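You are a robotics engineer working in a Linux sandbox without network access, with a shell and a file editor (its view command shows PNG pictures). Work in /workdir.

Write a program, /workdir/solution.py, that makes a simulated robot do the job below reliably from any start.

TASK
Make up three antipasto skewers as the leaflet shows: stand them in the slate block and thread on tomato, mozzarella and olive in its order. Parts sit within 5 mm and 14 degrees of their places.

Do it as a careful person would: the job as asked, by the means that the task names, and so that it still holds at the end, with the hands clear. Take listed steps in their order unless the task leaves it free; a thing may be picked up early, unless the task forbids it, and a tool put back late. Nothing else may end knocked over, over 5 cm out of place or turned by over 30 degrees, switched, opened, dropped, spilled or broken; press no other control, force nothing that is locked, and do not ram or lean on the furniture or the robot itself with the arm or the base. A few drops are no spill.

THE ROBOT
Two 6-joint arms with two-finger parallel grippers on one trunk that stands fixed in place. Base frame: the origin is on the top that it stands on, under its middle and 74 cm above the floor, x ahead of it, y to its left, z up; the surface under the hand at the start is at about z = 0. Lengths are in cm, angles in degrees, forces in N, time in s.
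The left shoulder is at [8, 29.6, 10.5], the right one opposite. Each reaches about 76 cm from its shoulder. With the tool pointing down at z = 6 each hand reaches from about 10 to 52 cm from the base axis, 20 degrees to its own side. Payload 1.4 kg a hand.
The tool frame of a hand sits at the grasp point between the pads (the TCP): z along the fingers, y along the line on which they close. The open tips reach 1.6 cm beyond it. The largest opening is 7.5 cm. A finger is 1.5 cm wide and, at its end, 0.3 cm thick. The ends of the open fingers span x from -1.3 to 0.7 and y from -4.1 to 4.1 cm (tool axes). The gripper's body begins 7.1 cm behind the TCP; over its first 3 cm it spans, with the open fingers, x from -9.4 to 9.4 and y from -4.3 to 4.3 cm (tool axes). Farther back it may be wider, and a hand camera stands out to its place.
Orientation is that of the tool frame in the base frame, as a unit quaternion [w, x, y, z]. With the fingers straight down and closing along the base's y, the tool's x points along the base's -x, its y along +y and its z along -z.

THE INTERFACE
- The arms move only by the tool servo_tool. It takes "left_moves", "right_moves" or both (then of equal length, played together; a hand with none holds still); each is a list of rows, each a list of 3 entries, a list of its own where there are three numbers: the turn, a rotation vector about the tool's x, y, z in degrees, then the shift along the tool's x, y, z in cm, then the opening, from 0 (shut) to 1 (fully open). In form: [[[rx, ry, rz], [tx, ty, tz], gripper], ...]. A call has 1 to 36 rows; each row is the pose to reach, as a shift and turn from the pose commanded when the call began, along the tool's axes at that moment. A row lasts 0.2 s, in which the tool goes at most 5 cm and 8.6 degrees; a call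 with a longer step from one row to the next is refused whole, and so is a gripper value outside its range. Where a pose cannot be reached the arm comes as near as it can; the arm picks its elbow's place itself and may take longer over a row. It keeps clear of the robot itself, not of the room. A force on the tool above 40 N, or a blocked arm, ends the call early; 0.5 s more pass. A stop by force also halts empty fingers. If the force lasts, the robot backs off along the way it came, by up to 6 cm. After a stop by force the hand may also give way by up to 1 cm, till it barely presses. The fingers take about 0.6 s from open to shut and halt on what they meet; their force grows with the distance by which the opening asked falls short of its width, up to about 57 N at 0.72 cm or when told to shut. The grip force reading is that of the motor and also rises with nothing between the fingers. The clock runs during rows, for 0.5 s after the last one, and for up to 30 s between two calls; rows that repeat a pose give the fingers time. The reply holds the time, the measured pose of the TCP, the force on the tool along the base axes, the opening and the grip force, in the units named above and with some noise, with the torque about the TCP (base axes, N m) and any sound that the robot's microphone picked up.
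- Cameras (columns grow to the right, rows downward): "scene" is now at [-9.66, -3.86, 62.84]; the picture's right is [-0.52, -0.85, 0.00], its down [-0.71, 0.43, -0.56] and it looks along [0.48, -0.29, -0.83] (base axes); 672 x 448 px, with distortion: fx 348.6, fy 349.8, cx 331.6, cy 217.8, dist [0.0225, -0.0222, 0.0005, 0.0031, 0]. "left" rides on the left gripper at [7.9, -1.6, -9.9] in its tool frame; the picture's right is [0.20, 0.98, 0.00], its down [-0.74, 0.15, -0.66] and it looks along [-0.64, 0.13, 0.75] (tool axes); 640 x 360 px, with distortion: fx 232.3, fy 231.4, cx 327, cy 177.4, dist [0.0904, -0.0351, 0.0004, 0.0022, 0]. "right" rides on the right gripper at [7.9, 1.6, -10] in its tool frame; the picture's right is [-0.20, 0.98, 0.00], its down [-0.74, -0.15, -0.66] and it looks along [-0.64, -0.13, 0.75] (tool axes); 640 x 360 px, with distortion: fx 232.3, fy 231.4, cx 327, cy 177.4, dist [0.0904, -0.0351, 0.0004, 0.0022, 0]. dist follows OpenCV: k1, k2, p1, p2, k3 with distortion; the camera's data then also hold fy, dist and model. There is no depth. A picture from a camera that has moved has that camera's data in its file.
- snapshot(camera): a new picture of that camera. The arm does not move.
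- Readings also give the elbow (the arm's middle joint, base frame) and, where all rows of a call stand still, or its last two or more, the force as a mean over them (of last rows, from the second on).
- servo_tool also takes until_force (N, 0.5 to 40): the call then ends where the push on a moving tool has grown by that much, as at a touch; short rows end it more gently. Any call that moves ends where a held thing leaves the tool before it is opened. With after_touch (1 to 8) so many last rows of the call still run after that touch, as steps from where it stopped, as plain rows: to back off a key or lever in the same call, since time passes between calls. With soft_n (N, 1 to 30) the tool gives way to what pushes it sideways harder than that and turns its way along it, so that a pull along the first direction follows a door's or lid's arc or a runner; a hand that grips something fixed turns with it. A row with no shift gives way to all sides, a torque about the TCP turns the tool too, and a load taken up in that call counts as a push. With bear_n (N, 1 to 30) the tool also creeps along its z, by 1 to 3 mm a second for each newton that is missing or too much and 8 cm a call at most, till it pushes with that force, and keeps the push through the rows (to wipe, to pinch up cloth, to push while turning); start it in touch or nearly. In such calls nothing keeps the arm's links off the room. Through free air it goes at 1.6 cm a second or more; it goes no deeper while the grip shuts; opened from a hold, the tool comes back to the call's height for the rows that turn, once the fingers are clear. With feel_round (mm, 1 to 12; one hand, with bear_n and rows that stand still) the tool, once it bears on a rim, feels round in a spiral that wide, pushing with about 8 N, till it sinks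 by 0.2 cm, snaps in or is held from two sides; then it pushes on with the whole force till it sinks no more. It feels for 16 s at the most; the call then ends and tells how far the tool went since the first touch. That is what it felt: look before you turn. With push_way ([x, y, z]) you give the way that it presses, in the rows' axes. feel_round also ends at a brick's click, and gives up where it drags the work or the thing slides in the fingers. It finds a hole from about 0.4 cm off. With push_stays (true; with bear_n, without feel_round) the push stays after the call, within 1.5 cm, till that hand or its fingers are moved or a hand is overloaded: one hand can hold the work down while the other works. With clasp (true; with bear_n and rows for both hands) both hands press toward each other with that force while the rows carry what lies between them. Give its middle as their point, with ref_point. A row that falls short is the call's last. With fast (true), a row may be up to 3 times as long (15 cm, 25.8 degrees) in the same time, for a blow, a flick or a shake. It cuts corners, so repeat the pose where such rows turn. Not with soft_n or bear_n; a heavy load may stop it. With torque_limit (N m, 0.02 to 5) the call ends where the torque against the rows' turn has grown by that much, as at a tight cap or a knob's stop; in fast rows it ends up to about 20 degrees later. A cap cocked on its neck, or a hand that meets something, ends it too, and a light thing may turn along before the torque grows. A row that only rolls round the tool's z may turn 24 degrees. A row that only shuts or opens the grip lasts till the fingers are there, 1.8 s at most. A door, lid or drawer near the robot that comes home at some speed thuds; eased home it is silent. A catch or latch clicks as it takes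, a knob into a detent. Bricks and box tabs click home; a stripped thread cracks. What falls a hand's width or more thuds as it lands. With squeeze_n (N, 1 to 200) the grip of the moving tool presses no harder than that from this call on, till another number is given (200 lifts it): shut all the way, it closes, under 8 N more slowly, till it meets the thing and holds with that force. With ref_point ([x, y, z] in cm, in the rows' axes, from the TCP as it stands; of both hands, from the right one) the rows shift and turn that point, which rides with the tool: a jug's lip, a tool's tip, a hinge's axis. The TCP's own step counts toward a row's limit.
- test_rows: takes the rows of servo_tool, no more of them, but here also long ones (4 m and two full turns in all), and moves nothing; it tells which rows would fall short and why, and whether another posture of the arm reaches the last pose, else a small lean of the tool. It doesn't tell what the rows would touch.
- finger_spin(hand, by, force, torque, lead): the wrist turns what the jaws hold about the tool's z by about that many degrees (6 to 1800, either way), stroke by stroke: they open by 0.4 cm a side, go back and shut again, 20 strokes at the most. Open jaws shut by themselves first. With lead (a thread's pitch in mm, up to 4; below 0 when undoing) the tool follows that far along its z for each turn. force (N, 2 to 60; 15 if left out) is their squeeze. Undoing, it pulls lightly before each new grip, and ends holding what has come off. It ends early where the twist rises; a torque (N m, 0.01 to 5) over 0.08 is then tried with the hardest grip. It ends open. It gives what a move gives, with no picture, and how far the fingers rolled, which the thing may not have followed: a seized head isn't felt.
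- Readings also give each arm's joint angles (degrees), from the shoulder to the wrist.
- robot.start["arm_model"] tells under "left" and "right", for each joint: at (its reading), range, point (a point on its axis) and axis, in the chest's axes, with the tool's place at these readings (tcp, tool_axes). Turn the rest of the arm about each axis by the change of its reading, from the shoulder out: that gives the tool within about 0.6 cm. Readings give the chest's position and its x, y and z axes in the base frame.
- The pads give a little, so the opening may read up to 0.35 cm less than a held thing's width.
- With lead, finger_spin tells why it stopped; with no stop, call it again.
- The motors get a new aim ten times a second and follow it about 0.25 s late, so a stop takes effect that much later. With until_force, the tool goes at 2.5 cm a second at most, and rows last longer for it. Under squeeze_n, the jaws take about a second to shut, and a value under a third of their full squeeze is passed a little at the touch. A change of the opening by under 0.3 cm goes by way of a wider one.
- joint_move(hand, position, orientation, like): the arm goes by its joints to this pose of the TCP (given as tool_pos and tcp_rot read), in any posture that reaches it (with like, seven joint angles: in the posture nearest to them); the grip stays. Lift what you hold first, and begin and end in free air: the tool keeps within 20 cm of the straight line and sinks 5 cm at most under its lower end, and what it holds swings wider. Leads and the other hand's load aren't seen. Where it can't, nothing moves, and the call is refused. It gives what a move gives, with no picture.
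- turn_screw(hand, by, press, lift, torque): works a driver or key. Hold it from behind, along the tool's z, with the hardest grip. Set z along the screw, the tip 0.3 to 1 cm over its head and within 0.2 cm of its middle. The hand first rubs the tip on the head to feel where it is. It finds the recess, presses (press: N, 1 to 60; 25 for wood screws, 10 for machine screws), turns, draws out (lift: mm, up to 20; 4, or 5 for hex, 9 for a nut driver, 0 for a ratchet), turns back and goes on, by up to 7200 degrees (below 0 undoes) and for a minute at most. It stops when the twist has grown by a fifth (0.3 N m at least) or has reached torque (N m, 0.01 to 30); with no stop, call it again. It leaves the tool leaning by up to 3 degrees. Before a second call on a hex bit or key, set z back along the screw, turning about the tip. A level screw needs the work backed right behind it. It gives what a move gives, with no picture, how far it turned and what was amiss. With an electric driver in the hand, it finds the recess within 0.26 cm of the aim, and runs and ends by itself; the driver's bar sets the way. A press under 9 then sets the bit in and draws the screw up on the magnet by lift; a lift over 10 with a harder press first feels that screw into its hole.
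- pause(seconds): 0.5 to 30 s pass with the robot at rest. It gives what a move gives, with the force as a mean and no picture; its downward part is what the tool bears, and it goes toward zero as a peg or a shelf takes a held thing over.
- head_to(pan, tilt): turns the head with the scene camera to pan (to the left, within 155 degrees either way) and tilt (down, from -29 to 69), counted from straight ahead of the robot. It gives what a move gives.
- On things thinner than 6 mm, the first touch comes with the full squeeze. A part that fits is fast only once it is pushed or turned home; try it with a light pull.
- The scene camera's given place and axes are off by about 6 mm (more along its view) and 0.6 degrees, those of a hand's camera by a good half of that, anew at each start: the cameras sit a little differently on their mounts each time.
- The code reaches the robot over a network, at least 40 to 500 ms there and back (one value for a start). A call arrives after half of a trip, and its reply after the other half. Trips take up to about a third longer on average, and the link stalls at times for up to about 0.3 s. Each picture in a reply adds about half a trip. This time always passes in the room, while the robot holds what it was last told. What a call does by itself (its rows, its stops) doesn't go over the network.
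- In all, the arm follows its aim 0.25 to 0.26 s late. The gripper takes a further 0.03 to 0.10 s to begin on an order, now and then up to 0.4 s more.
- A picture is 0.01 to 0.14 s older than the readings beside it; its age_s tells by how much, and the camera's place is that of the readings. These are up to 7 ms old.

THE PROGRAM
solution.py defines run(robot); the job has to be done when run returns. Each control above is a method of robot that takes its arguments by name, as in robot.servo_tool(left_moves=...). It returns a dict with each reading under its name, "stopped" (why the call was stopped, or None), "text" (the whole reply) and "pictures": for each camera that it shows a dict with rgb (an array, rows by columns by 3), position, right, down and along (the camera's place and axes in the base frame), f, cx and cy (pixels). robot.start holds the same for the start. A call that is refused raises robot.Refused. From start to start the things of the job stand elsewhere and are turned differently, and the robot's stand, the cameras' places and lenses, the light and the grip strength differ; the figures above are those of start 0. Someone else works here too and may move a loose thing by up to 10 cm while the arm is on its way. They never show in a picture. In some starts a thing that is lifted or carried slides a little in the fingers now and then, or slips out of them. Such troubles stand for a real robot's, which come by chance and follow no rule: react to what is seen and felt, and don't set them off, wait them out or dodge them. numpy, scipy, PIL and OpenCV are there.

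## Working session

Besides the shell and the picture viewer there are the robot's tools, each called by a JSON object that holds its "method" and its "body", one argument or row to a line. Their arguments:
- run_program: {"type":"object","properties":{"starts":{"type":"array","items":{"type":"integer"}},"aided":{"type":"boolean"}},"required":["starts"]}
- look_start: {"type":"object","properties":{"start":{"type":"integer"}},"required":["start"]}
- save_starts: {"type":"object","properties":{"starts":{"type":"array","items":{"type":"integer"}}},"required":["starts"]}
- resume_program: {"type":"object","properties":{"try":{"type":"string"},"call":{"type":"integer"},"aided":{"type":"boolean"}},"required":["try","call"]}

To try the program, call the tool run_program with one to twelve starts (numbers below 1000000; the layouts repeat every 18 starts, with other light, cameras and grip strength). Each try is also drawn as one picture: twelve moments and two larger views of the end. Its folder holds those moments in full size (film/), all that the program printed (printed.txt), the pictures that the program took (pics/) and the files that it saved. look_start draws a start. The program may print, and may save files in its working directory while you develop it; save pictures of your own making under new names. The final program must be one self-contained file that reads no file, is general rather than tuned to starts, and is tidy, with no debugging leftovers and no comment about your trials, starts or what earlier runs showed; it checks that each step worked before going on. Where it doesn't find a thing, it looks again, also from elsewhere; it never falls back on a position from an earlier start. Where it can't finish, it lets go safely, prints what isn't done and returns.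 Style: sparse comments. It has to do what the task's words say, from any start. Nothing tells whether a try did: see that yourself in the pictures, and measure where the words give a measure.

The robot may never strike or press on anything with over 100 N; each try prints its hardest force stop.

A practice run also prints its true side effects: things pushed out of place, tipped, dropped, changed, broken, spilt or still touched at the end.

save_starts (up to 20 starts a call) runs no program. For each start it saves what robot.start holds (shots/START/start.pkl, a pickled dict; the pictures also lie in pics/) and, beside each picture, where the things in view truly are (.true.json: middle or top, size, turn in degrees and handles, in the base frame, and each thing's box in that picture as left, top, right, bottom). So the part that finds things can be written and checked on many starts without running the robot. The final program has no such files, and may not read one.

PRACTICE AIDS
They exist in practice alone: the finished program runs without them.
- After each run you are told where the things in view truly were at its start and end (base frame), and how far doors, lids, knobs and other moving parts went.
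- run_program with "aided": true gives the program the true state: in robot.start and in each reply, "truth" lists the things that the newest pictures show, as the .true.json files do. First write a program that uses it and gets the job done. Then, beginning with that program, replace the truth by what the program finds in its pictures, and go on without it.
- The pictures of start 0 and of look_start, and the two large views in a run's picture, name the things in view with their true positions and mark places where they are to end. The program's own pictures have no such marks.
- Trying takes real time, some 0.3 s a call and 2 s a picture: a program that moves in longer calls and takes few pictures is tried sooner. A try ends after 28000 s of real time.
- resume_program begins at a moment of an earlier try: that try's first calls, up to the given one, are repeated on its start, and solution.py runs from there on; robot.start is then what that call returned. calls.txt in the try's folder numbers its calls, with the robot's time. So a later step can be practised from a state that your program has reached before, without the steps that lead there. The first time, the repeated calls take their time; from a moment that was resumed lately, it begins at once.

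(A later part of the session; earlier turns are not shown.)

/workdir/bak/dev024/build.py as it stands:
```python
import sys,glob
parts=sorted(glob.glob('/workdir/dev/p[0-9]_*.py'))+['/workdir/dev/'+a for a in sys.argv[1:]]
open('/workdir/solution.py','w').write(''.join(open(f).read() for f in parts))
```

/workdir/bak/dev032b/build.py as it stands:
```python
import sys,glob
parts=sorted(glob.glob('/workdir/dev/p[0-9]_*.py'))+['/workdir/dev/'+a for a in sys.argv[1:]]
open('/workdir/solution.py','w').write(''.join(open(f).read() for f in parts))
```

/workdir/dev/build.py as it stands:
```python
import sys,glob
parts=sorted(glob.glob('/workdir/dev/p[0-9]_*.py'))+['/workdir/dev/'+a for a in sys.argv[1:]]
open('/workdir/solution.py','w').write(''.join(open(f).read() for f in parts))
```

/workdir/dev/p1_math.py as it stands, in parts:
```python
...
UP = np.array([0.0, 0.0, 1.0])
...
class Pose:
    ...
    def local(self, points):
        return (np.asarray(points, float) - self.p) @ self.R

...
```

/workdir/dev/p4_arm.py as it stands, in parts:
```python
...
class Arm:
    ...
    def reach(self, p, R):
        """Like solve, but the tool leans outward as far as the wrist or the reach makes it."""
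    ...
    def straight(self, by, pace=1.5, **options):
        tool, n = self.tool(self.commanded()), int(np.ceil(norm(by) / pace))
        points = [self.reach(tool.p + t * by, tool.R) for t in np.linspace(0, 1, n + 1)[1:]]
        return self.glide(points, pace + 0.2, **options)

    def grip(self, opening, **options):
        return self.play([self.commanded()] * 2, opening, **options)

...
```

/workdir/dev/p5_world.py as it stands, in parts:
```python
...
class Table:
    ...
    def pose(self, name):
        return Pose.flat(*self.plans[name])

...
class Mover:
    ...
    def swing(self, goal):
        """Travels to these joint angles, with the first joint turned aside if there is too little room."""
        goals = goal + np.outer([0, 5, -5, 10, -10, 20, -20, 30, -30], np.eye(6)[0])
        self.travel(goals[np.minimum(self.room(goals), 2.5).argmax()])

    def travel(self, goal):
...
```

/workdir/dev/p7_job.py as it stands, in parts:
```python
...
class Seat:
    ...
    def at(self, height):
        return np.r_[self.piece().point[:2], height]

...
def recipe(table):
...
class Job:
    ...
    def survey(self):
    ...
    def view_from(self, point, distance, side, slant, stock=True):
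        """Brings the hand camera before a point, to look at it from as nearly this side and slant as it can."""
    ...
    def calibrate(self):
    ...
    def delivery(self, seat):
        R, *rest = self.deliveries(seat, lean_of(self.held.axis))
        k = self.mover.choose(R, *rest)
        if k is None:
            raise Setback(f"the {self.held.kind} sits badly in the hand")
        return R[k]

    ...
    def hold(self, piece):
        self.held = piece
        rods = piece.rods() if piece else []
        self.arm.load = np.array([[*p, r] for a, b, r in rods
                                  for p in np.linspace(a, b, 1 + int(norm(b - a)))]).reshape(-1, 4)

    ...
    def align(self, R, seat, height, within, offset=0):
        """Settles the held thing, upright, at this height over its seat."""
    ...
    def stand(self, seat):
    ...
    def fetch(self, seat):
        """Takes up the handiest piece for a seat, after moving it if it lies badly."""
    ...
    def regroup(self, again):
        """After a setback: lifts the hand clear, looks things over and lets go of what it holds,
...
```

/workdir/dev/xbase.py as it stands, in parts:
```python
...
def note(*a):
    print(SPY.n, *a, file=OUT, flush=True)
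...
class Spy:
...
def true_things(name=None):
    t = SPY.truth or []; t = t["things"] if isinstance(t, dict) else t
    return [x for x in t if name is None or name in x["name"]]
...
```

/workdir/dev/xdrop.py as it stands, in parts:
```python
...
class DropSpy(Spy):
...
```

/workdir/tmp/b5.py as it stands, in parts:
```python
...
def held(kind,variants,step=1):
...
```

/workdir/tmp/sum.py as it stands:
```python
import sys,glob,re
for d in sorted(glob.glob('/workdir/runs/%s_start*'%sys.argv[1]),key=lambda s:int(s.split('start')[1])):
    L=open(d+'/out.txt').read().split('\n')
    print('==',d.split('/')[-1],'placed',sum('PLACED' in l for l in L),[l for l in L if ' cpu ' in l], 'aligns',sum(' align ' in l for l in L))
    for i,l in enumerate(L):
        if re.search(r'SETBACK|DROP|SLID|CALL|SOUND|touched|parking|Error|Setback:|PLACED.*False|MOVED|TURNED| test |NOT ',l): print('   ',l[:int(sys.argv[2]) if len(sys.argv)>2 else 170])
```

{"method": "run_program", "body": {
  "starts": [115],
  "aided": true
}}

```text
start 115: the program ran to its end; ended at 1540 s after 987 calls; force stops 0; side effects: none; picture: runs/034_start115/film.png
truly, at the start (base frame, cm): buffet skewer middle [14.8, -17.0, 7.3], turned 135.0 degrees; cherry tomato middle [39.5, -26.5, 1.3], turned 52.0 degrees; mozzarella ball middle [20.6, -47.4, 1.3], turned 157.0 degrees; pitted olive middle [31.0, -16.1, 1.4], turned -123.0 degrees; buffet skewer middle [11.0, -13.1, 7.3], turned 135.0 degrees; pitted olive middle [31.7, -21.2, 1.4], turned 120.0 degrees; mozzarella ball middle [51.4, -44.6, 2.5], turned -118.0 degrees; cherry tomato middle [52.3, -57.9, 1.3], turned 155.0 degrees; buffet skewer middle [7.1, -9.2, 7.3], turned 135.0 degrees; cherry tomato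 middle [42.9, -32.8, 1.3], turned -176.0 degrees; mozzarella ball middle [32.0, -58.6, 1.3], turned 69.0 degrees; pitted olive middle [31.9, -51.9, 1.4], turned 30.0 degrees; leaflet middle [-0.2, -51.1, 13.3], turned 138.0 degrees; mozzarella tub middle [25.7, -87.5, 3.8], turned 126.0 degrees; beech board middle [42.4, -48.1, 0.6], turned 135.0 degrees; slate block middle [27.2, -29.3, 1.4], turned 135.0 degrees
truly, at the end (base frame, cm): buffet skewer middle [21.9, -24.0, 7.7], turned 100.0 degrees; cherry tomato middle [32.6, -34.7, 5.9], turned 45.0 degrees; mozzarella ball middle [27.3, -29.2, 8.6], turned -152.0 degrees; pitted olive middle [27.3, -29.3, 6.0], turned -155.0 degrees; buffet skewer middle [27.2, -29.3, 7.7], turned 83.0 degrees; pitted olive middle [33.2, -31.2, 4.1], turned 135.0 degrees; mozzarella ball middle [32.5, -34.8, 8.5], turned -114.0 degrees; cherry tomato middle [22.0, -24.0, 5.9], turned 167.0 degrees; buffet skewer middle [32.5, -34.7, 7.7], turned 36.0 degrees; cherry tomato middle [24.3, -24.3, 4.0], turned 155.0 degrees; mozzarella ball middle [21.9, -24.0, 8.5], turned -30.0 degrees; pitted olive middle [32.6, -34.6, 11.1], turned -21.0 degrees; leaflet middle [-0.2, -51.1, 13.3], turned 138.0 degrees; slate block middle [27.2, -29.3, 1.4], turned 135.0 degrees; beech board middle [42.4, -48.1, 0.6], turned 135.0 degrees
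Not done: the tomato is no longer where it was
  still missing: tomato at hole 2
  still missing: olive at hole 3
```

```bash
cd /workdir; export PYTHONPATH=$PYTHONPATH:tmp; python3 tmp/sum.py 034 230 | grep -v "test drop\|CALL off"
```

```text
== 034_start115 placed 10 ['987 cpu 237.568486167 pictures 280'] aligns 15
    118    SOUND ['heard: thud']
    120 DROP tomato 11 14 from [34.6, -35.9, 19.6] [([39.5, -26.5, 1.3], 0), ([35.7, -36.2, 4.0], 0), ([42.9, -32.8, 1.3], 0)]
    178    SOUND ['heard: thud']
    180 DROP olive 4 14 from [31.66, -16.31, 18.57] [([32.0, -15.7, 1.4], 0), ([31.7, -21.2, 1.4], 0), ([31.9, -51.9, 1.4], 0)]
    235    SOUND ['heard: thud']
    237 DROP tomato 15 18 from [23.65, -24.43, 20.44] [([32.7, -34.6, 5.9], 0), ([35.7, -36.2, 4.0], 0), ([24.3, -24.3, 4.0], 0)]
    263 parking 4.91 [ 39.28 -26.82   1.94] [0.01 0.   1.  ] [-0.01 -0.   -1.  ]
    268 SETBACK the tomato is not in the hand 
    327    SOUND ['heard: thud']
    329 DROP mozzarella 11 12 from [31.94, -34.67, 18.91] [([51.4, -44.6, 2.5], 0), ([28.1, -43.2, 1.4], 84)]
    373 SETBACK the mozzarella is no longer where it was 
    416 parking 3.08 [ 42.59 -38.98   3.11] [-0.25 -0.13  0.96] [ 0.79  0.24 -0.57]
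    417    SOUND ['heard: thud']
    419 DROP mozzarella 16 22 from [34.08, -43.08, 14.2] [([20.6, -47.4, 1.3], 0), ([32.4, -34.8, 8.5], 0), ([30.6, -41.1, 1.4], 96)]
    462     test right hand would fall short: row 13, 14, 15, 16 (row 13: joint 6 at its end (1 is at the shoulder); short by 0.5 cm and 146.0 degrees; another posture of the arm reaches the last pose)
    474 parking 3.36 [ 42.64 -39.     3.15] [-0.21 -0.1   0.97] [ 0.77  0.2  -0.61]
    477 DROP mozzarella 1 22 from [30.26, -41.68, 10.62] [([27.3, -29.2, 8.6], 0), ([32.4, -34.8, 8.5], 0), ([30.9, -41.3, 1.4], 96)]
    497     test right hand would fall short: row 13, 14, 15, 16 (row 13: joint 6 at its end (1 is at the shoulder); short by 0.5 cm and 143.0 degrees; another posture of the arm reaches the last pose)
    507 parking 3.98 [ 42.62 -38.99   3.25] [-0.08 -0.06  1.  ] [ 0.75  0.08 -0.66]
    556    SOUND ['heard: thud']
    558 DROP olive 10 13 from [33.06, -32.37, 19.47] [([27.3, -29.3, 6.0], 0), ([33.2, -31.2, 4.1], 0), ([31.9, -51.9, 1.4], 0)]
    602 SETBACK the tomato is no longer where it was 
    662 SETBACK no tomato was found 
    722 SETBACK no tomato was found 
    734     test right hand would fall short: row 9, 10, 11, 12 (row 9: joint 4 at its end (1 is at the shoulder); short by 1.0 cm and 259.0 degrees; another posture of the arm reaches the last pose)
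    735     test right hand would fall short: row 11, 12, 13, 14, 15 (row 11: joint 4, 6 at its end (1 is at the shoulder); short by 0.5 cm and 154.0 degrees; another posture of the arm reaches the last pose)
    736     test right hand would fall short: row 9, 10, 11, 12 (row 9: joint 4 at its end (1 is at the shoulder); short by 0.9 cm and 243.0 degrees; another posture of the arm reaches the last pose)
    737     test right hand would fall short: row 14, 15, 16 (row 14: joint 6 at its end (1 is at the shoulder); short by 0.4 cm and 169.0 degrees; another posture of the arm reaches the last pose)
    744 SETBACK the tomato is no longer where it was 
    804 SETBACK no tomato was found 
    816     test right hand would fall short: row 9, 10, 11, 12, 13 (row 9: joint 4 at its end (1 is at the shoulder); short by 0.8 cm and 260.0 degrees; another posture of the arm reaches the last pose)
    817     test right hand would fall short: row 11, 12, 13, 14, 15 (row 11: joint 4, 6 at its end (1 is at the shoulder); short by 0.5 cm and 154.0 degrees; another posture of the arm reaches the last pose)
    818     test right hand would fall short: row 9, 10, 11, 12 (row 9: joint 4 at its end (1 is at the shoulder); short by 0.8 cm and 234.0 degrees; another posture of the arm reaches the last pose)
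    825 SETBACK the tomato is no longer where it was 
    885 SETBACK no tomato was found 
    897     test right hand would fall short: row 10, 11, 12, 13, 14 (row 10: joint 4 at its end (1 is at the shoulder); short by 0.9 cm and 278.0 degrees; another posture of the arm reaches the last pose)
    898     test right hand would fall short: row 9, 10, 11, 12 (row 9: joint 4 at its end (1 is at the shoulder); short by 1.1 cm and 260.0 degrees; another posture of the arm reaches the last pose)
    905 SETBACK the tomato is no longer where it was 
    965 SETBACK no tomato was found 
    977     test right hand would fall short: row 10, 11, 12, 13, 14 (row 10: joint 6 at its end (1 is at the shoulder); short by 0.6 cm and 171.0 degrees; another posture of the arm reaches the last pose)
    978     test right hand would fall short: row 9, 10, 11, 12 (row 9: joint 4 at its end (1 is at the shoulder); short by 1.1 cm and 260.0 degrees; another posture of the arm reaches the last pose)
    984 SETBACK the tomato is no longer where it was 
    984 NOT DONE the tomato is no longer where it was
```

View /workdir/runs/034_start115/film.png

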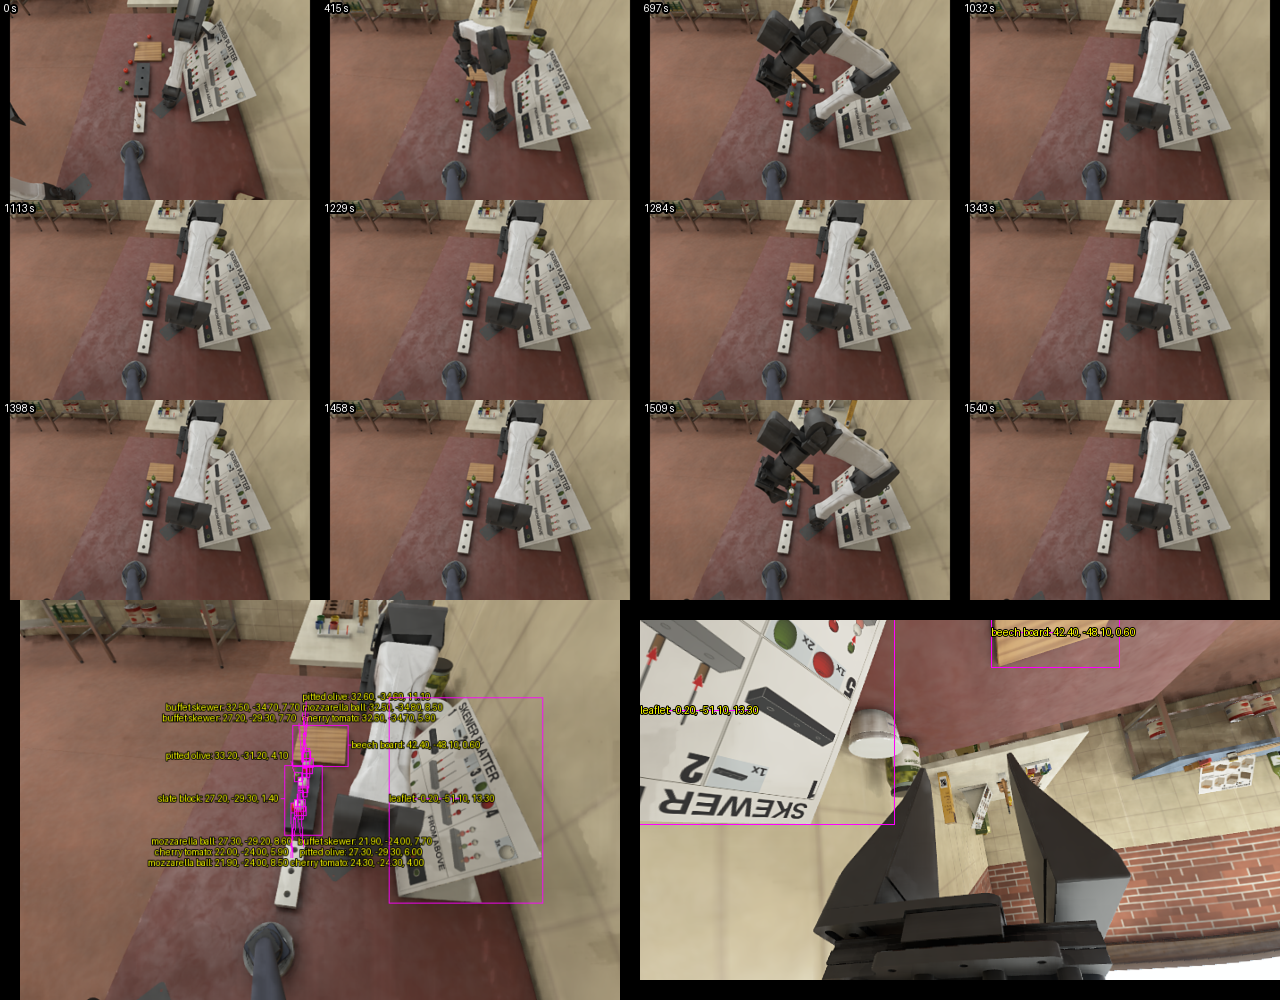

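```bash
cd /workdir; export PYTHONPATH=$PYTHONPATH:tmp; awk '($1>=236 && $1<=285) || ($1>=556 && $1<=604)' runs/034_start115/out.txt | grep -v " sight \|anchor" | cut -c1-200; cat tmp/v6.py
```

```text
237 DROP tomato 15 18 from [23.65, -24.43, 20.44] [([32.7, -34.6, 5.9], 0), ([35.7, -36.2, 4.0], 0), ([24.3, -24.3, 4.0], 0)]
237 SETBACK the arm was stopped on its way: test drop 
246       audit slate [-0.05 -0.18] 0.4 leaflet [0.6  0.03] 0.0 board [-0.29  0.08] 0.2 [1, 3, 2]
249       audit slate [-0.05 -0.18] 0.4 leaflet [0.6  0.03] 0.0 board [-0.29  0.08] 0.2 [2, 3, 2]
253       audit slate [-0.06 -0.18] 0.4 leaflet [0.6  0.03] 0.0 board [-0.29  0.08] 0.2 [2, 3, 2]
253 examine tomato True [ 35.66 -36.27   4.04] [ 0.01 -0.02  1.  ] 2.35 [-0. -0.  1.] (array([ 35.7, -36.2,   4. ]), 0)
254   grasp tomato [ 35.66 -36.27   4.04] lean 1.0 pitch 1.0 yaw 15.0 3.0
256       audit slate [-0.06 -0.18] 0.4 leaflet [0.6  0.03] 0.0 board [-0.43  0.71] 0.6 [2, 3, 2]
256 track tomato 33 36 True [ 0.   -0.06  0.07] [ 35.66 -36.33   4.11] 0.0 (array([ 35.7, -36.2,   4. ]), 0)
258       audit slate [-0.05 -0.18] 0.4 leaflet [0.6  0.03] 0.0 board [-0.43  0.71] 0.6 [2, 3, 2]
258 track tomato 26 29 True [ 0.   -0.01  0.13] [ 35.66 -36.34   4.12] 0.0 (array([ 35.7, -36.2,   4. ]), 0)
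262   regard tomato 0.92 33 moved [-0.05  0.1   0.02] depth 0.03 at [-0.17  0.04  0.64] 2.95
263 parking 4.91 [ 39.28 -26.82   1.94] [0.01 0.   1.  ] [-0.01 -0.   -1.  ]
265       audit slate [-0.05 -0.18] 0.4 leaflet [0.6  0.03] 0.0 board [-0.43  0.71] 0.6 [1, 3, 2]
266   regard tomato 0.92 33 moved [-0.    0.01  0.  ] depth 0.01 at [-0.17  0.04  0.64] 2.95
268    CALL off [-0.08 -0.15  2.63] [-0.33 -2.12 -3.14  4.97  0.27 -0.33] [ 6.63 25.96 91.64 63.05 -2.71  1.26] []
268 SETBACK the tomato is not in the hand 
277       audit slate [-0.05 -0.18] 0.4 leaflet [0.6  0.03] 0.0 board [-0.43  0.71] 0.6 [1, 3, 2]
280       audit slate [-0.05 -0.18] 0.4 leaflet [0.6  0.03] 0.0 board [-0.43  0.71] 0.6 [2, 3, 2]
283       audit slate [-0.05 -0.18] 0.4 leaflet [0.6  0.03] 0.0 board [-0.43  0.71] 0.6 [2, 3, 2]
283 examine tomato True [ 39.54 -26.81   1.29] [-0.01  0.04  1.  ] 1.94 [-0. -0.  1.] (array([ 39.6, -26.8,   1.3]), 0)
284   grasp tomato [ 39.54 -26.81   1.29] lean 20.0 pitch 20.0 yaw -10.0 2.11
556    SOUND ['heard: thud']
558 DROP olive 10 13 from [33.06, -32.37, 19.47] [([27.3, -29.3, 6.0], 0), ([33.2, -31.2, 4.1], 0), ([31.9, -51.9, 1.4], 0)]
558    CALL off [0.46 2.46 0.29] [ 5.57  1.16 -1.8   1.47 -1.52  3.9 ] [-2.82 -6.88 94.91 72.13 -4.99  5.4 ] []
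558 SETBACK the arm was stopped on its way: test drop 
567       audit slate [-0.08 -0.16] 0.5 leaflet [0.6  0.03] 0.0 board [0.18 0.09] 0.4 [1, 0, 2]
570       audit slate [-0.08 -0.16] 0.5 leaflet [0.6  0.03] 0.0 board [0.18 0.09] 0.4 [1, 0, 2]
573       audit slate [-0.08 -0.16] 0.5 leaflet [0.6  0.03] 0.0 board [0.18 0.09] 0.4 [1, 0, 2]
573 examine olive True [ 31.98 -52.1    1.38] [-0.03  0.05  1.  ] 1.82 [ 0. -0.  1.] (array([ 31.9, -51.9,   1.4]), 0)
574   grasp olive [ 31.98 -52.1    1.38] lean 15.0 pitch 15.0 yaw 80.0 1.82
576       audit slate [-0.08 -0.16] 0.5 leaflet [0.6  0.03] 0.0 board [0.18 0.09] 0.4 [1, 0, 2]
576 track olive 19 21 True [-0.12 -0.08  0.19] [ 32.08 -51.96   1.33] 0.0 (array([ 31.9, -51.9,   1.4]), 0)
578       audit slate [-0.08 -0.16] 0.5 leaflet [0.6  0.03] 0.0 board [0.18 0.09] 0.4 [1, 0, 2]
578 track olive 19 21 True [ 0.05  0.02 -0.02] [ 32.06 -51.95   1.4 ] 0.0 (array([ 31.9, -51.9,   1.4]), 0)
582   regard olive 0.78 28 moved [ 0.2   0.26 -0.1 ] depth -0.23 at [0.12 0.1  0.79] 2.15
589   regard olive 0.81 29 moved [-0.03  0.   -0.02] depth 0.01 at [0.08 0.1  0.77] 2.15
589 align [0.02 0.04 0.02] ('TRUE off', array([0.19, 0.07, 1.9 ]), 'err', array([-0.19, -0.02,  0.17]), 1)
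591   regard olive 0.83 30 moved [-0.01  0.01 -0.01] depth -0.01 at [0.08 0.11 0.77] 2.15
591 onto False -2.3978933172892365 [ 1.  -0.8  1.2] (array([ 32.7, -34.7,  13.2]), 1)
592 lowered False 11.189387198004665 [ 2.6 -0.5  1.7]
595 there olive 19 0.9 True [ 0.21 -0.02  0.12] (array([ 32.6, -34.6,  11.1]), 0)
595 PLACED olive [-7.5, 0, 10.925]
598       audit slate [-0.08 -0.16] 0.5 leaflet [0.6  0.03] 0.0 board [0.18 0.09] 0.4 [1, 0, 2]
598 examine tomato True [ 24.17 -24.41   3.96] [ 0.03 -0.01  1.  ] 2.14 [-0.  0.  1.] (array([ 24.3, -24.3,   4. ]), 0)
599   grasp tomato [ 24.17 -24.41   3.96] lean 1.0 pitch 1.0 yaw 7.0 2.06
602       audit slate [-0.08 -0.16] 0.5 leaflet [0.6  0.03] 0.0 board [0.12 0.18] 0.4 [1, 0, 2]
602 track tomato 18 36 False [-0.03  0.04  0.13] [ 24.13 -24.36   4.09] 0.0 (array([ 24.3, -24.3,   4. ]), 0)
602 SETBACK the tomato is no longer where it was 
from lib import *
# run:n,run:n ... [scale] [cols]  whole shots
ims=[]
for a in sys.argv[1].split(','):
    run,n=a.split(':'); run=run.replace('/','_start'); n=int(n)
    T=pickle.load(open(f'/workdir/runs/{run}/truths.pkl','rb')); calls=[n for n,_ in T]
    i=int(np.argmin(np.abs(np.array(calls)-n))); name=shotnames(run)[i]
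    K=[k for k in kept(run) if k['shot']==i+1]
    v=keptview(run,K[0]) if K else View(loadpic(run,name)); im=cv2.resize(bgr(v),(640,360)) if not K else bgr(v)
    for k in K: draw(im,v.project(Piece(k['kind'],k['point'],k['axis'],on=k.get('on')).edges(v.pose.p)[0]))
    cv2.putText(im,'%s:%d'%(run[9:],calls[i]),(4,20),0,.7,(0,255,255),2); ims.append(im)
tile(ims,int(sys.argv[3]) if len(sys.argv)>3 else 2,'tmp/a.png',float(sys.argv[2]) if len(sys.argv)>2 else 1)
```

```bash
cd /workdir; cat > dev/xdrop2.py <<'E'
DROP_KINDS = ("skewer",)
def run(robot):
    global SPY
    SPY = DropSpy(robot)
    SPY.rng = np.random.default_rng(int(abs(robot.start["left_tool_pos"][0] * 100)))
    try:
        job = SPY.job = Job(SPY)
        job.survey(); job.calibrate()
        for seat in recipe(job.table)[:3]:
            SPY.done = set()
            try:
                job.fetch(seat); job.stand(seat)
            except Setback as why:
                note("SETBACK", why)
            job.regroup(False)
            job.view_from((job.table.pose("slate").p + job.table.pose("holder").p) / 2, 36, 0, 30, False)
            note("LANDED", [(job.table.pose("slate").local(t["centre"]), t["tilt"], t.get("yaw")) for t in true_things("skewer")], true_things("skewer")[:1])
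    except Exception:
        note(traceback.format_exc())
    pickle.dump(KEEP, open("keep.pkl", "wb")); pickle.dump(TRUTHS, open("truths.pkl", "wb"))
E
python3 dev/build.py xbase.py xdrop.py xdrop2.py
```

```text
(no output)
```

{"method": "run_program", "body": {
  "starts": [108,111,113,116],
  "aided": true
}}

```text
start 108: the program ran to its end; ended at 217 s after 137 calls; force stops 0; side effects: none; picture: runs/035_start108/film.png
truly, at the start (base frame, cm): buffet skewer middle [48.8, -39.6, 7.3], turned -45.0 degrees; cherry tomato middle [10.0, -1.1, 1.3], turned -43.0 degrees; mozzarella ball middle [40.8, -20.7, 1.3], turned 137.0 degrees; pitted olive middle [32.0, -12.2, 1.4], turned 120.0 degrees; buffet skewer middle [52.7, -43.5, 7.3], turned -45.0 degrees; pitted olive middle [19.8, -23.2, 1.4], turned 9.0 degrees; mozzarella ball middle [4.8, -14.0, 1.3], turned -89.0 degrees; cherry tomato middle [25.7, -35.1, 1.3], turned 53.0 degrees; buffet skewer middle [56.6, -47.4, 7.3], turned -45.0 degrees; cherry tomato middle [25.4, 5.4, 1.3], turned 105.0 degrees; mozzarella ball middle [33.2, -2.8, 1.3], turned -59.0 degrees; pitted olive middle [9.6, -16.0, 1.4], turned -54.0 degrees; slate block middle [36.4, -27.2, 1.4], turned -45.0 degrees; mozzarella tub middle [38.0, 30.9, 3.8], turned -54.0 degrees; green olives jar middle [27.9, 42.1, 8.0], turned -38.0 degrees; leaflet middle [59.9, -15.3, 13.3], turned -49.0 degrees
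truly, at the end (base frame, cm): buffet skewer middle [36.4, -27.2, 7.7], turned -28.0 degrees; cherry tomato middle [10.0, -1.1, 1.3], turned -43.0 degrees; mozzarella ball middle [40.8, -20.7, 1.3], turned 137.0 degrees; pitted olive middle [32.0, -12.2, 1.4], turned 120.0 degrees; buffet skewer middle [37.4, -32.4, 3.4], turned -95.0 degrees; pitted olive middle [19.8, -23.2, 1.4], turned 9.0 degrees; mozzarella ball middle [4.8, -14.0, 1.3], turned -89.0 degrees; cherry tomato middle [25.7, -35.1, 1.3], turned 53.0 degrees; buffet skewer middle [31.1, -21.9, 7.7], turned -8.0 degrees; cherry tomato middle [25.4, 5.4, 1.3], turned 105.0 degrees; mozzarella ball middle [33.2, -2.8, 1.3], turned -59.0 degrees; pitted olive middle [9.6, -16.0, 1.4], turned -54.0 degrees; slate block middle [36.4, -27.2, 1.4], turned -45.0 degrees; green olives jar middle [27.9, 42.1, 8.0], turned -38.0 degrees; mozzarella tub middle [38.0, 30.9, 3.8], turned -54.0 degrees; leaflet middle [59.9, -15.3, 13.3], turned -49.0 degrees

start 111: the program ran to its end; ended at 272 s after 167 calls; force stops 0; side effects: none; picture: runs/035_start111/film.png
truly, at the start (base frame, cm): cherry tomato middle [14.6, -19.2, 1.3], turned -92.0 degrees; mozzarella ball middle [46.7, -21.8, 1.3], turned 133.0 degrees; pitted olive middle [17.2, -11.4, 2.6], turned 82.0 degrees; pitted olive middle [20.7, -15.2, 2.6], turned 149.0 degrees; mozzarella ball middle [41.1, -18.5, 1.3], turned -92.0 degrees; cherry tomato middle [10.3, 0.0, 1.3], turned 34.0 degrees; buffet skewer middle [56.6, -47.4, 7.3], turned -45.0 degrees; cherry tomato middle [28.5, -3.1, 2.5], turned -32.0 degrees; mozzarella ball middle [25.7, -27.4, 1.3], turned -147.0 degrees; pitted olive middle [36.1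, -12.8, 1.4], turned -71.0 degrees; slate block middle [36.4, -27.2, 1.4], turned -45.0 degrees; mozzarella tub middle [38.0, 30.9, 3.8], turned -54.0 degrees; green olives jar middle [27.9, 42.1, 8.0], turned -38.0 degrees; leaflet middle [52.3, -1.2, 13.3], turned -39.0 degrees; beech board middle [21.5, -7.9, 0.6], turned -49.0 degrees
truly, at the end (base frame, cm): buffet skewer middle [41.8, -32.5, 7.7], turned -37.0 degrees; cherry tomato middle [14.6, -19.2, 1.3], turned -92.0 degrees; mozzarella ball middle [46.7, -21.8, 1.3], turned 133.0 degrees; pitted olive middle [17.2, -11.4, 2.6], turned 82.0 degrees; buffet skewer middle [36.5, -27.2, 7.7], turned -24.0 degrees; pitted olive middle [20.7, -15.2, 2.6], turned 149.0 degrees; mozzarella ball middle [41.1, -18.5, 1.3], turned -92.0 degrees; cherry tomato middle [10.3, 0.0, 1.3], turned 34.0 degrees; buffet skewer middle [31.2, -21.9, 7.7], turned -8.0 degrees; cherry tomato middle [28.5, -3.1, 2.5], turned -32.0 degrees; mozzarella ball middle [25.7, -27.4, 1.3], turned -147.0 degrees; pitted olive middle [36.1, -12.8, 1.4], turned -71.0 degrees; slate block middle [36.4, -27.2, 1.4], turned -45.0 degrees; green olives jar middle [27.9, 42.1, 8.0], turned -38.0 degrees; mozzarella tub middle [38.0, 30.9, 3.8], turned -54.0 degrees; beech board middle [21.5, -7.9, 0.6], turned -49.0 degrees

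start 113: the program ran to its end; ended at 238 s after 168 calls; force stops 0; side effects: none; picture: runs/035_start113/film.png
truly, at the start (base frame, cm): buffet skewer middle [24.0, 14.8, 7.3], turned -135.0 degrees; cherry tomato middle [63.8, 42.2, 1.3], turned -72.0 degrees; mozzarella ball middle [49.6, 41.4, 2.5], turned -11.0 degrees; pitted olive middle [38.5, 12.0, 1.4], turned 97.0 degrees; buffet skewer middle [20.2, 11.0, 7.3], turned -135.0 degrees; pitted olive middle [35.3, 15.6, 1.4], turned 0.0 degrees; mozzarella ball middle [29.3, 38.6, 1.3], turned 132.0 degrees; cherry tomato middle [72.5, 40.7, 1.3], turned -31.0 degrees; buffet skewer middle [16.3, 7.1, 7.3], turned -135.0 degrees; cherry tomato middle [50.4, 30.1, 1.3], turned -73.0 degrees; mozzarella ball middle [44.8, 49.5, 2.5], turned -137.0 degrees; pitted olive middle [62.2, 30.1, 1.4], turned 156.0 degrees; balsamic bottle middle [25.4, -42.4, 11.8], turned -132.0 degrees; slate block middle [36.4, 27.2, 1.4], turned -135.0 degrees; beech board middle [50.8, 48.0, 0.6], turned -137.0 degrees; leaflet middle [55.3, -1.6, 13.3], turned -136.0 degrees
truly, at the end (base frame, cm): buffet skewer middle [31.2, 21.9, 7.7], turned -112.0 degrees; cherry tomato middle [63.8, 42.2, 1.3], turned -72.0 degrees; mozzarella ball middle [49.6, 41.4, 2.5], turned -11.0 degrees; pitted olive middle [38.5, 12.0, 1.4], turned 97.0 degrees; buffet skewer middle [36.5, 27.3, 7.7], turned -86.0 degrees; pitted olive middle [35.3, 15.6, 1.4], turned 0.0 degrees; mozzarella ball middle [29.3, 38.6, 1.3], turned 132.0 degrees; cherry tomato middle [72.5, 40.7, 1.3], turned -31.0 degrees; buffet skewer middle [41.7, 32.5, 7.7], turned -64.0 degrees; cherry tomato middle [50.4, 30.1,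 1.3], turned -73.0 degrees; mozzarella ball middle [44.8, 49.5, 2.5], turned -137.0 degrees; pitted olive middle [62.2, 30.1, 1.4], turned 156.0 degrees; balsamic bottle middle [25.4, -42.4, 11.8], turned -132.0 degrees; slate block middle [36.4, 27.2, 1.4], turned -135.0 degrees

start 116: the program ran to its end; ended at 263 s after 161 calls; force stops 0; side effects: none; picture: runs/035_start116/film.png
truly, at the start (base frame, cm): cherry tomato middle [42.4, -16.3, 1.3], turned -103.0 degrees; mozzarella ball middle [14.5, -7.2, 2.5], turned 116.0 degrees; pitted olive middle [38.9, -10.7, 1.4], turned 51.0 degrees; buffet skewer middle [52.7, -43.5, 7.3], turned -45.0 degrees; pitted olive middle [17.7, -25.6, 1.4], turned -49.0 degrees; mozzarella ball middle [38.3, -3.9, 1.3], turned -123.0 degrees; cherry tomato middle [16.5, -14.7, 2.5], turned 6.0 degrees; buffet skewer middle [56.6, -47.4, 7.3], turned -45.0 degrees; cherry tomato middle [28.0, 4.8, 1.3], turned 155.0 degrees; mozzarella ball middle [16.5, 4.7, 1.3], turned 83.0 degrees; pitted olive middle [24.0, -28.4, 1.4], turned 152.0 degrees; mozzarella tub middle [38.0, 30.9, 3.8], turned -54.0 degrees; slate block middle [36.4, -27.2, 1.4], turned -45.0 degrees; green olives jar middle [27.9, 42.1, 8.0], turned -38.0 degrees; beech board middle [22.4, -8.5, 0.6], turned -50.0 degrees; leaflet middle [69.2, -13.0, 13.3], turned -26.0 degrees
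truly, at the end (base frame, cm): buffet skewer middle [41.7, -32.5, 7.7], turned -37.0 degrees; cherry tomato middle [42.4, -16.3, 1.3], turned -103.0 degrees; mozzarella ball middle [14.5, -7.2, 2.5], turned 116.0 degrees; pitted olive middle [38.9, -10.7, 1.4], turned 51.0 degrees; buffet skewer middle [36.4, -27.2, 7.7], turned -24.0 degrees; pitted olive middle [17.7, -25.6, 1.4], turned -49.0 degrees; mozzarella ball middle [38.3, -3.9, 1.3], turned -123.0 degrees; cherry tomato middle [16.5, -14.7, 2.5], turned 6.0 degrees; buffet skewer middle [31.2, -21.9, 7.7], turned -8.0 degrees; cherry tomato middle [28.0, 4.8, 1.3], turned 155.0 degrees; mozzarella ball middle [16.5, 4.7, 1.3], turned 83.0 degrees; pitted olive middle [24.0, -28.4, 1.4], turned 152.0 degrees; slate block middle [36.4, -27.2, 1.4], turned -45.0 degrees; green olives jar middle [27.9, 42.1, 8.0], turned -38.0 degrees; mozzarella tub middle [38.0, 30.9, 3.8], turned -54.0 degrees; beech board middle [22.4, -8.5, 0.6], turned -50.0 degrees
```

```bash
cd /workdir; grep -h "DROP\|LANDED\|SETBACK\|Error" runs/035_*/out.txt | cut -c1-330
```

```text
48 DROP skewer 11 20 from [42.3, -32.5, 28.36] [([48.8, -39.6, 7.3], 0), ([37.4, -32.4, 3.4], 90), ([56.6, -47.4, 7.3], 0)]
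48 SETBACK the arm was stopped on its way: test drop
63 LANDED [(array([-17.32,   0.12,   7.3 ]), 0, -45.0), (array([-4.15,  2.98,  3.4 ]), 90, -95.0), (array([-28.35,   0.2 ,   7.3 ]), 0, -45.0)] [{'name': 'buffet skewer', 'centre': [48.8, -39.6, 7.3], 'size': [1.4, 1.4, 13.4], 'yaw': -45.0, 'tilt': 0, 'foot_top_z': [0.6, 14.0]}]
98 LANDED [(array([ 0.22, -0.02,  7.7 ]), 0, -28.0), (array([-4.14,  2.98,  3.4 ]), 90, -95.0), (array([-28.35,   0.21,   7.3 ]), 0, -45.0)] [{'name': 'buffet skewer', 'centre': [36.4, -27.2, 7.7], 'size': [1.4, 1.4, 13.4], 'yaw': -28.0, 'tilt': 0, 'foot_top_z': [1.0, 14.4]}]
137 LANDED [(array([ 0.2 , -0.03,  7.7 ]), 0, -28.0), (array([-4.16,  2.98,  3.4 ]), 90, -95.0), (array([ 7.7, -0.1,  7.7]), 0, -8.0)] [{'name': 'buffet skewer', 'centre': [36.4, -27.2, 7.7], 'size': [1.4, 1.4, 13.4], 'yaw': -28.0, 'tilt': 0, 'foot_top_z': [1.0, 14.4]}]
68 LANDED [(array([-7.37, -0.3 ,  7.7 ]), 0, -37.0), (array([-22.85,  -0.28,   7.3 ]), 0, -45.0), (array([-28.37,  -0.3 ,   7.3 ]), 0, -45.0)] [{'name': 'buffet skewer', 'centre': [41.8, -32.5, 7.7], 'size': [1.4, 1.4, 13.4], 'yaw': -37.0, 'tilt': 0, 'foot_top_z': [1.0, 14.4]}]
100 LANDED [(array([-7.36, -0.29,  7.7 ]), 0, -37.0), (array([ 0.13, -0.27,  7.7 ]), 0, -24.0), (array([-28.37,  -0.3 ,   7.3 ]), 0, -45.0)] [{'name': 'buffet skewer', 'centre': [41.8, -32.5, 7.7], 'size': [1.4, 1.4, 13.4], 'yaw': -37.0, 'tilt': 0, 'foot_top_z': [1.0, 14.4]}]
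167 LANDED [(array([-7.36, -0.3 ,  7.7 ]), 0, -37.0), (array([ 0.13, -0.27,  7.7 ]), 0, -24.0), (array([ 7.63, -0.24,  7.7 ]), 0, -8.0)] [{'name': 'buffet skewer', 'centre': [41.8, -32.5, 7.7], 'size': [1.4, 1.4, 13.4], 'yaw': -37.0, 'tilt': 0, 'foot_top_z': [1.0, 14.4]}]
69 LANDED [(array([-7.14, -0.23,  7.7 ]), 0, -112.0), (array([-22.62,  -0.16,   7.3 ]), 0, -135.0), (array([-28.14,  -0.16,   7.3 ]), 0, -135.0)] [{'name': 'buffet skewer', 'centre': [31.2, 21.9, 7.7], 'size': [1.4, 1.4, 13.4], 'yaw': -112.0, 'tilt': 0, 'foot_top_z': [1.0, 14.4]}]
106 LANDED [(array([-7.14, -0.25,  7.7 ]), 0, -112.0), (array([ 0.43, -0.17,  7.7 ]), 0, -86.0), (array([-28.14,  -0.2 ,   7.3 ]), 0, -135.0)] [{'name': 'buffet skewer', 'centre': [31.2, 21.9, 7.7], 'size': [1.4, 1.4, 13.4], 'yaw': -112.0, 'tilt': 0, 'foot_top_z': [1.0, 14.4]}]
168 LANDED [(array([-7.15, -0.27,  7.7 ]), 0, -112.0), (array([ 0.42, -0.2 ,  7.7 ]), 0, -86.0), (array([ 7.77, -0.2 ,  7.7 ]), 0, -64.0)] [{'name': 'buffet skewer', 'centre': [31.2, 21.9, 7.7], 'size': [1.4, 1.4, 13.4], 'yaw': -112.0, 'tilt': 0, 'foot_top_z': [1.0, 14.4]}]
85 LANDED [(array([-7.28,  0.09,  7.7 ]), 0, -37.0), (array([-22.83,   0.13,   7.3 ]), 0, -45.0), (array([-28.35,   0.15,   7.3 ]), 0, -45.0)] [{'name': 'buffet skewer', 'centre': [41.7, -32.5, 7.7], 'size': [1.4, 1.4, 13.4], 'yaw': -37.0, 'tilt': 0, 'foot_top_z': [1.0, 14.4]}]
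124 LANDED [(array([-7.28,  0.09,  7.7 ]), 0, -37.0), (array([0.21, 0.07, 7.7 ]), 0, -24.0), (array([-28.35,   0.14,   7.3 ]), 0, -45.0)] [{'name': 'buffet skewer', 'centre': [41.7, -32.5, 7.7], 'size': [1.4, 1.4, 13.4], 'yaw': -37.0, 'tilt': 0, 'foot_top_z': [1.0, 14.4]}]
161 LANDED [(array([-7.27,  0.09,  7.7 ]), 0, -37.0), (array([0.22, 0.07, 7.7 ]), 0, -24.0), (array([ 7.65, -0.02,  7.7 ]), 0, -8.0)] [{'name': 'buffet skewer', 'centre': [41.7, -32.5, 7.7], 'size': [1.4, 1.4, 13.4], 'yaw': -37.0, 'tilt': 0, 'foot_top_z': [1.0, 14.4]}]
```

```bash
cd /workdir; sed -n 263,272p runs/034_start115/calls.txt; cat > solution.py <<'E'
def run(robot):
    print(robot.start["text"])
E
```

```text
263 424.7 s test_rows
264 426.8 s servo_tool
265 426.9 s snapshot
266 427.4 s snapshot
267 430.2 s servo_tool
268 431.6 s servo_tool
269 432.4 s joint_move
270 433.7 s servo_tool
271 435.9 s servo_tool
272 439.2 s servo_tool
```

{"method": "resume_program", "body": {
  "try": "034_start115",
  "call": 268,
  "aided": true
}}

```text
start 115: the program ran to its end; ended at 432 s after 0 calls; force stops 0; side effects: none; picture: runs/036_start115/film.png
truly, at the start (base frame, cm): buffet skewer middle [14.8, -17.0, 7.3], turned 135.0 degrees; cherry tomato middle [39.5, -26.5, 1.3], turned 52.0 degrees; mozzarella ball middle [20.6, -47.4, 1.3], turned 157.0 degrees; pitted olive middle [31.0, -16.1, 1.4], turned -123.0 degrees; buffet skewer middle [11.0, -13.1, 7.3], turned 135.0 degrees; pitted olive middle [31.7, -21.2, 1.4], turned 120.0 degrees; mozzarella ball middle [51.4, -44.6, 2.5], turned -118.0 degrees; cherry tomato middle [52.3, -57.9, 1.3], turned 155.0 degrees; buffet skewer middle [7.1, -9.2, 7.3], turned 135.0 degrees; cherry tomato middle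 [42.9, -32.8, 1.3], turned -176.0 degrees; mozzarella ball middle [32.0, -58.6, 1.3], turned 69.0 degrees; pitted olive middle [31.9, -51.9, 1.4], turned 30.0 degrees; leaflet middle [-0.2, -51.1, 13.3], turned 138.0 degrees; mozzarella tub middle [25.7, -87.5, 3.8], turned 126.0 degrees; beech board middle [42.4, -48.1, 0.6], turned 135.0 degrees; slate block middle [27.2, -29.3, 1.4], turned 135.0 degrees
truly, at the end (base frame, cm): buffet skewer middle [21.9, -24.0, 7.7], turned 100.0 degrees; cherry tomato middle [32.7, -34.6, 5.9], turned 48.0 degrees; mozzarella ball middle [20.6, -47.4, 1.3], turned 157.0 degrees; pitted olive middle [27.3, -29.3, 6.0], turned -155.0 degrees; buffet skewer middle [27.2, -29.3, 7.7], turned 83.0 degrees; pitted olive middle [31.7, -21.2, 1.4], turned 120.0 degrees; mozzarella ball middle [51.4, -44.6, 2.5], turned -118.0 degrees; cherry tomato middle [39.6, -26.8, 1.3], turned 163.0 degrees; buffet skewer middle [32.6, -34.6, 7.7], turned 39.0 degrees; cherry tomato middle [24.3, -24.3, 4.0], turned 155.0 degrees; mozzarella ball middle [32.0, -58.6, 1.3], turned 69.0 degrees; pitted olive middle [31.9, -51.9, 1.4], turned 30.0 degrees; slate block middle [27.2, -29.3, 1.4], turned 135.0 degrees; beech board middle [42.4, -48.1, 0.6], turned 135.0 degrees
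t: 431.6
left_tool_pos: [24.38, 29.58, 29.06]
left_tcp_rot: [0.341, 0.001, 0.94, -0.01]
left_wrist_force: [0.5, 0.0, 0.0]
left_ft_torque: [0.02, 0.02, 0.01]
left_gripper_width: 7.5
left_grip_force: 0.0
left_joint angles: [0.4, -31.8, 0.0, 92.0, 79.9, 89.2, 0.5]
left_elbow: [-6.03, 30.21, 33.02]
right_tool_pos: [39.22, -26.83, 4.22]
right_tcp_rot: [-0.004, -0.047, 0.999, -0.024]
right_wrist_force: [-4.7, -1.5, -0.5]
right_ft_torque: [0.02, -0.01, -0.07]
right_gripper_width: 1.1
right_grip_force: 0.0
right_joint angles: [6.6, 26.0, 0.0, 91.7, 63.1, 92.7, 1.3]
right_elbow: [19.72, -28.5, 34.45]
right joints allow a turn about the tool's z of: [120.0, -120.0]
chest position: [-0.01, 0.0, 10.49]
chest axes: [[1.0, 0.0, 0.0], [0.0, 1.0, 0.0], [0.0, 0.0, 1.0]]
head pan, tilt: [-38.5, 54.0]
stopped in row 4 (right hand): the force on the tool changed by as much as was asked; the commanded pose now lies on the row's line, as far along as the tool got
```

```bash
cd /workdir; cat > solution.py <<'E'
def run(robot):
    def show(r):
        print(r["right_tool_pos"], r["right_wrist_force"], r["right_gripper_width"], r["right_grip_force"], r["stopped"],
              [t["centre"] for t in (r["truth"]["things"] if isinstance(r.get("truth"), dict) else r.get("truth") or []) if "tomato" in t["name"] and abs(t["centre"][0] - 39.5) < 2])
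    show(robot.start)
    for k in range(7):
        r = robot.servo_tool(right_moves=[[[0, 0, 0], [0, 0, 0.3], 0]])
        show(r)
E
```

```text
(no output)
```

{"method": "resume_program", "body": {
  "try": "034_start115",
  "call": 267,
  "aided": true
}}

```text
start 115: the program ran to its end; ended at 437 s after 7 calls; force stops 0; side effects: sk tomato1 is still touched; picture: runs/037_start115/film.png
truly, at the start (base frame, cm): buffet skewer middle [14.8, -17.0, 7.3], turned 135.0 degrees; cherry tomato middle [39.5, -26.5, 1.3], turned 52.0 degrees; mozzarella ball middle [20.6, -47.4, 1.3], turned 157.0 degrees; pitted olive middle [31.0, -16.1, 1.4], turned -123.0 degrees; buffet skewer middle [11.0, -13.1, 7.3], turned 135.0 degrees; pitted olive middle [31.7, -21.2, 1.4], turned 120.0 degrees; mozzarella ball middle [51.4, -44.6, 2.5], turned -118.0 degrees; cherry tomato middle [52.3, -57.9, 1.3], turned 155.0 degrees; buffet skewer middle [7.1, -9.2, 7.3], turned 135.0 degrees; cherry tomato middle [42.9, -32.8, 1.3], turned -176.0 degrees; mozzarella ball middle [32.0, -58.6, 1.3], turned 69.0 degrees; pitted olive middle [31.9, -51.9, 1.4], turned 30.0 degrees; leaflet middle [-0.2, -51.1, 13.3], turned 138.0 degrees; mozzarella tub middle [25.7, -87.5, 3.8], turned 126.0 degrees; beech board middle [42.4, -48.1, 0.6], turned 135.0 degrees; slate block middle [27.2, -29.3, 1.4], turned 135.0 degrees
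truly, at the end (base frame, cm): buffet skewer middle [21.9, -24.0, 7.7], turned 100.0 degrees; cherry tomato middle [32.7, -34.6, 5.9], turned 48.0 degrees; mozzarella ball middle [20.6, -47.4, 1.3], turned 157.0 degrees; pitted olive middle [27.3, -29.3, 6.0], turned -155.0 degrees; buffet skewer middle [27.2, -29.3, 7.7], turned 83.0 degrees; pitted olive middle [31.7, -21.2, 1.4], turned 120.0 degrees; mozzarella ball middle [51.4, -44.6, 2.5], turned -118.0 degrees; cherry tomato middle [39.7, -26.8, 1.3], turned 164.0 degrees; buffet skewer middle [32.6, -34.6, 7.7], turned 39.0 degrees; cherry tomato middle [24.3, -24.3, 4.0], turned 155.0 degrees; mozzarella ball middle [32.0, -58.6, 1.3], turned 69.0 degrees; pitted olive middle [31.9, -51.9, 1.4], turned 30.0 degrees; slate block middle [27.2, -29.3, 1.4], turned 135.0 degrees; beech board middle [42.4, -48.1, 0.6], turned 135.0 degrees
[39.42, -26.74, 4.09] [2.9, -1.3, 4.9] 1.64 7.4 None [[39.7, -26.8, 1.3]]
[39.41, -26.73, 4.06] [2.2, -0.2, 4.7] 1.61 6.1 None [[39.7, -26.8, 1.3]]
[39.41, -26.73, 4.04] [2.6, 0.5, 8.2] 1.6 6.1 None [[39.7, -26.8, 1.3]]
[39.41, -26.73, 4.08] [2.6, -0.1, 10.8] 1.49 5.8 None [[39.6, -26.8, 1.3]]
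[39.25, -26.81, 4.24] [2.6, 0.5, 0.1] 0.02 29.6 stopped in row 1 (right hand): the held thing left the tool; the commanded pose is now the measured one [[39.7, -26.8, 1.3]]
[39.39, -26.75, 4.17] [1.4, 0.2, 2.8] 0.02 30.9 None [[39.7, -26.8, 1.3]]
[39.39, -26.78, 4.16] [3.0, -0.1, 4.5] 0.02 30.3 None [[39.7, -26.8, 1.3]]
[39.4, -26.8, 4.13] [2.8, 1.2, 6.9] 0.02 31.0 None [[39.7, -26.8, 1.3]]
```

```bash
cd /workdir; cat > dev/xdrop2.py <<'E'
def run(robot):
    global SPY
    SPY = Spy(robot)
    rng = np.random.default_rng(int(abs(robot.start["left_tool_pos"][0] * 100)))
    try:
        job = Job(SPY)
        job.survey(); job.calibrate(); arm = job.arm
        for seat, phase in zip(recipe(job.table)[:3], rng.permutation(["lift", "arrive", "aligned"])):
            try:
                job.fetch(seat)
                if phase == "arrive":
                    R = job.delivery(seat); axis = R @ job.held.axis; R = swing(axis, UP) @ R
                    job.mover.travel(arm.reach(seat.at(3.25 + 2) - R @ job.held.point, R))
                if phase == "aligned":
                    job.align(job.delivery(seat), seat, 3.25, 0.2)
                arm.grip(0.6); arm.grip(0.6); job.hold(None); arm.grip(3)
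            except Setback as why:
                note("SETBACK", why)
            arm.straight(8 * UP)
            job.view_from((job.table.pose("slate").p + job.table.pose("holder").p) / 2, 40, 0, 30, False)
            note("LANDED", phase, [(job.table.pose("slate").local(t["centre"]), t["tilt"]) for t in true_things("skewer")])
    except Exception:
        note(traceback.format_exc())
    pickle.dump(KEEP, open("keep.pkl", "wb")); pickle.dump(TRUTHS, open("truths.pkl", "wb"))
E
python3 dev/build.py xbase.py xdrop2.py
```

```text
(no output)
```

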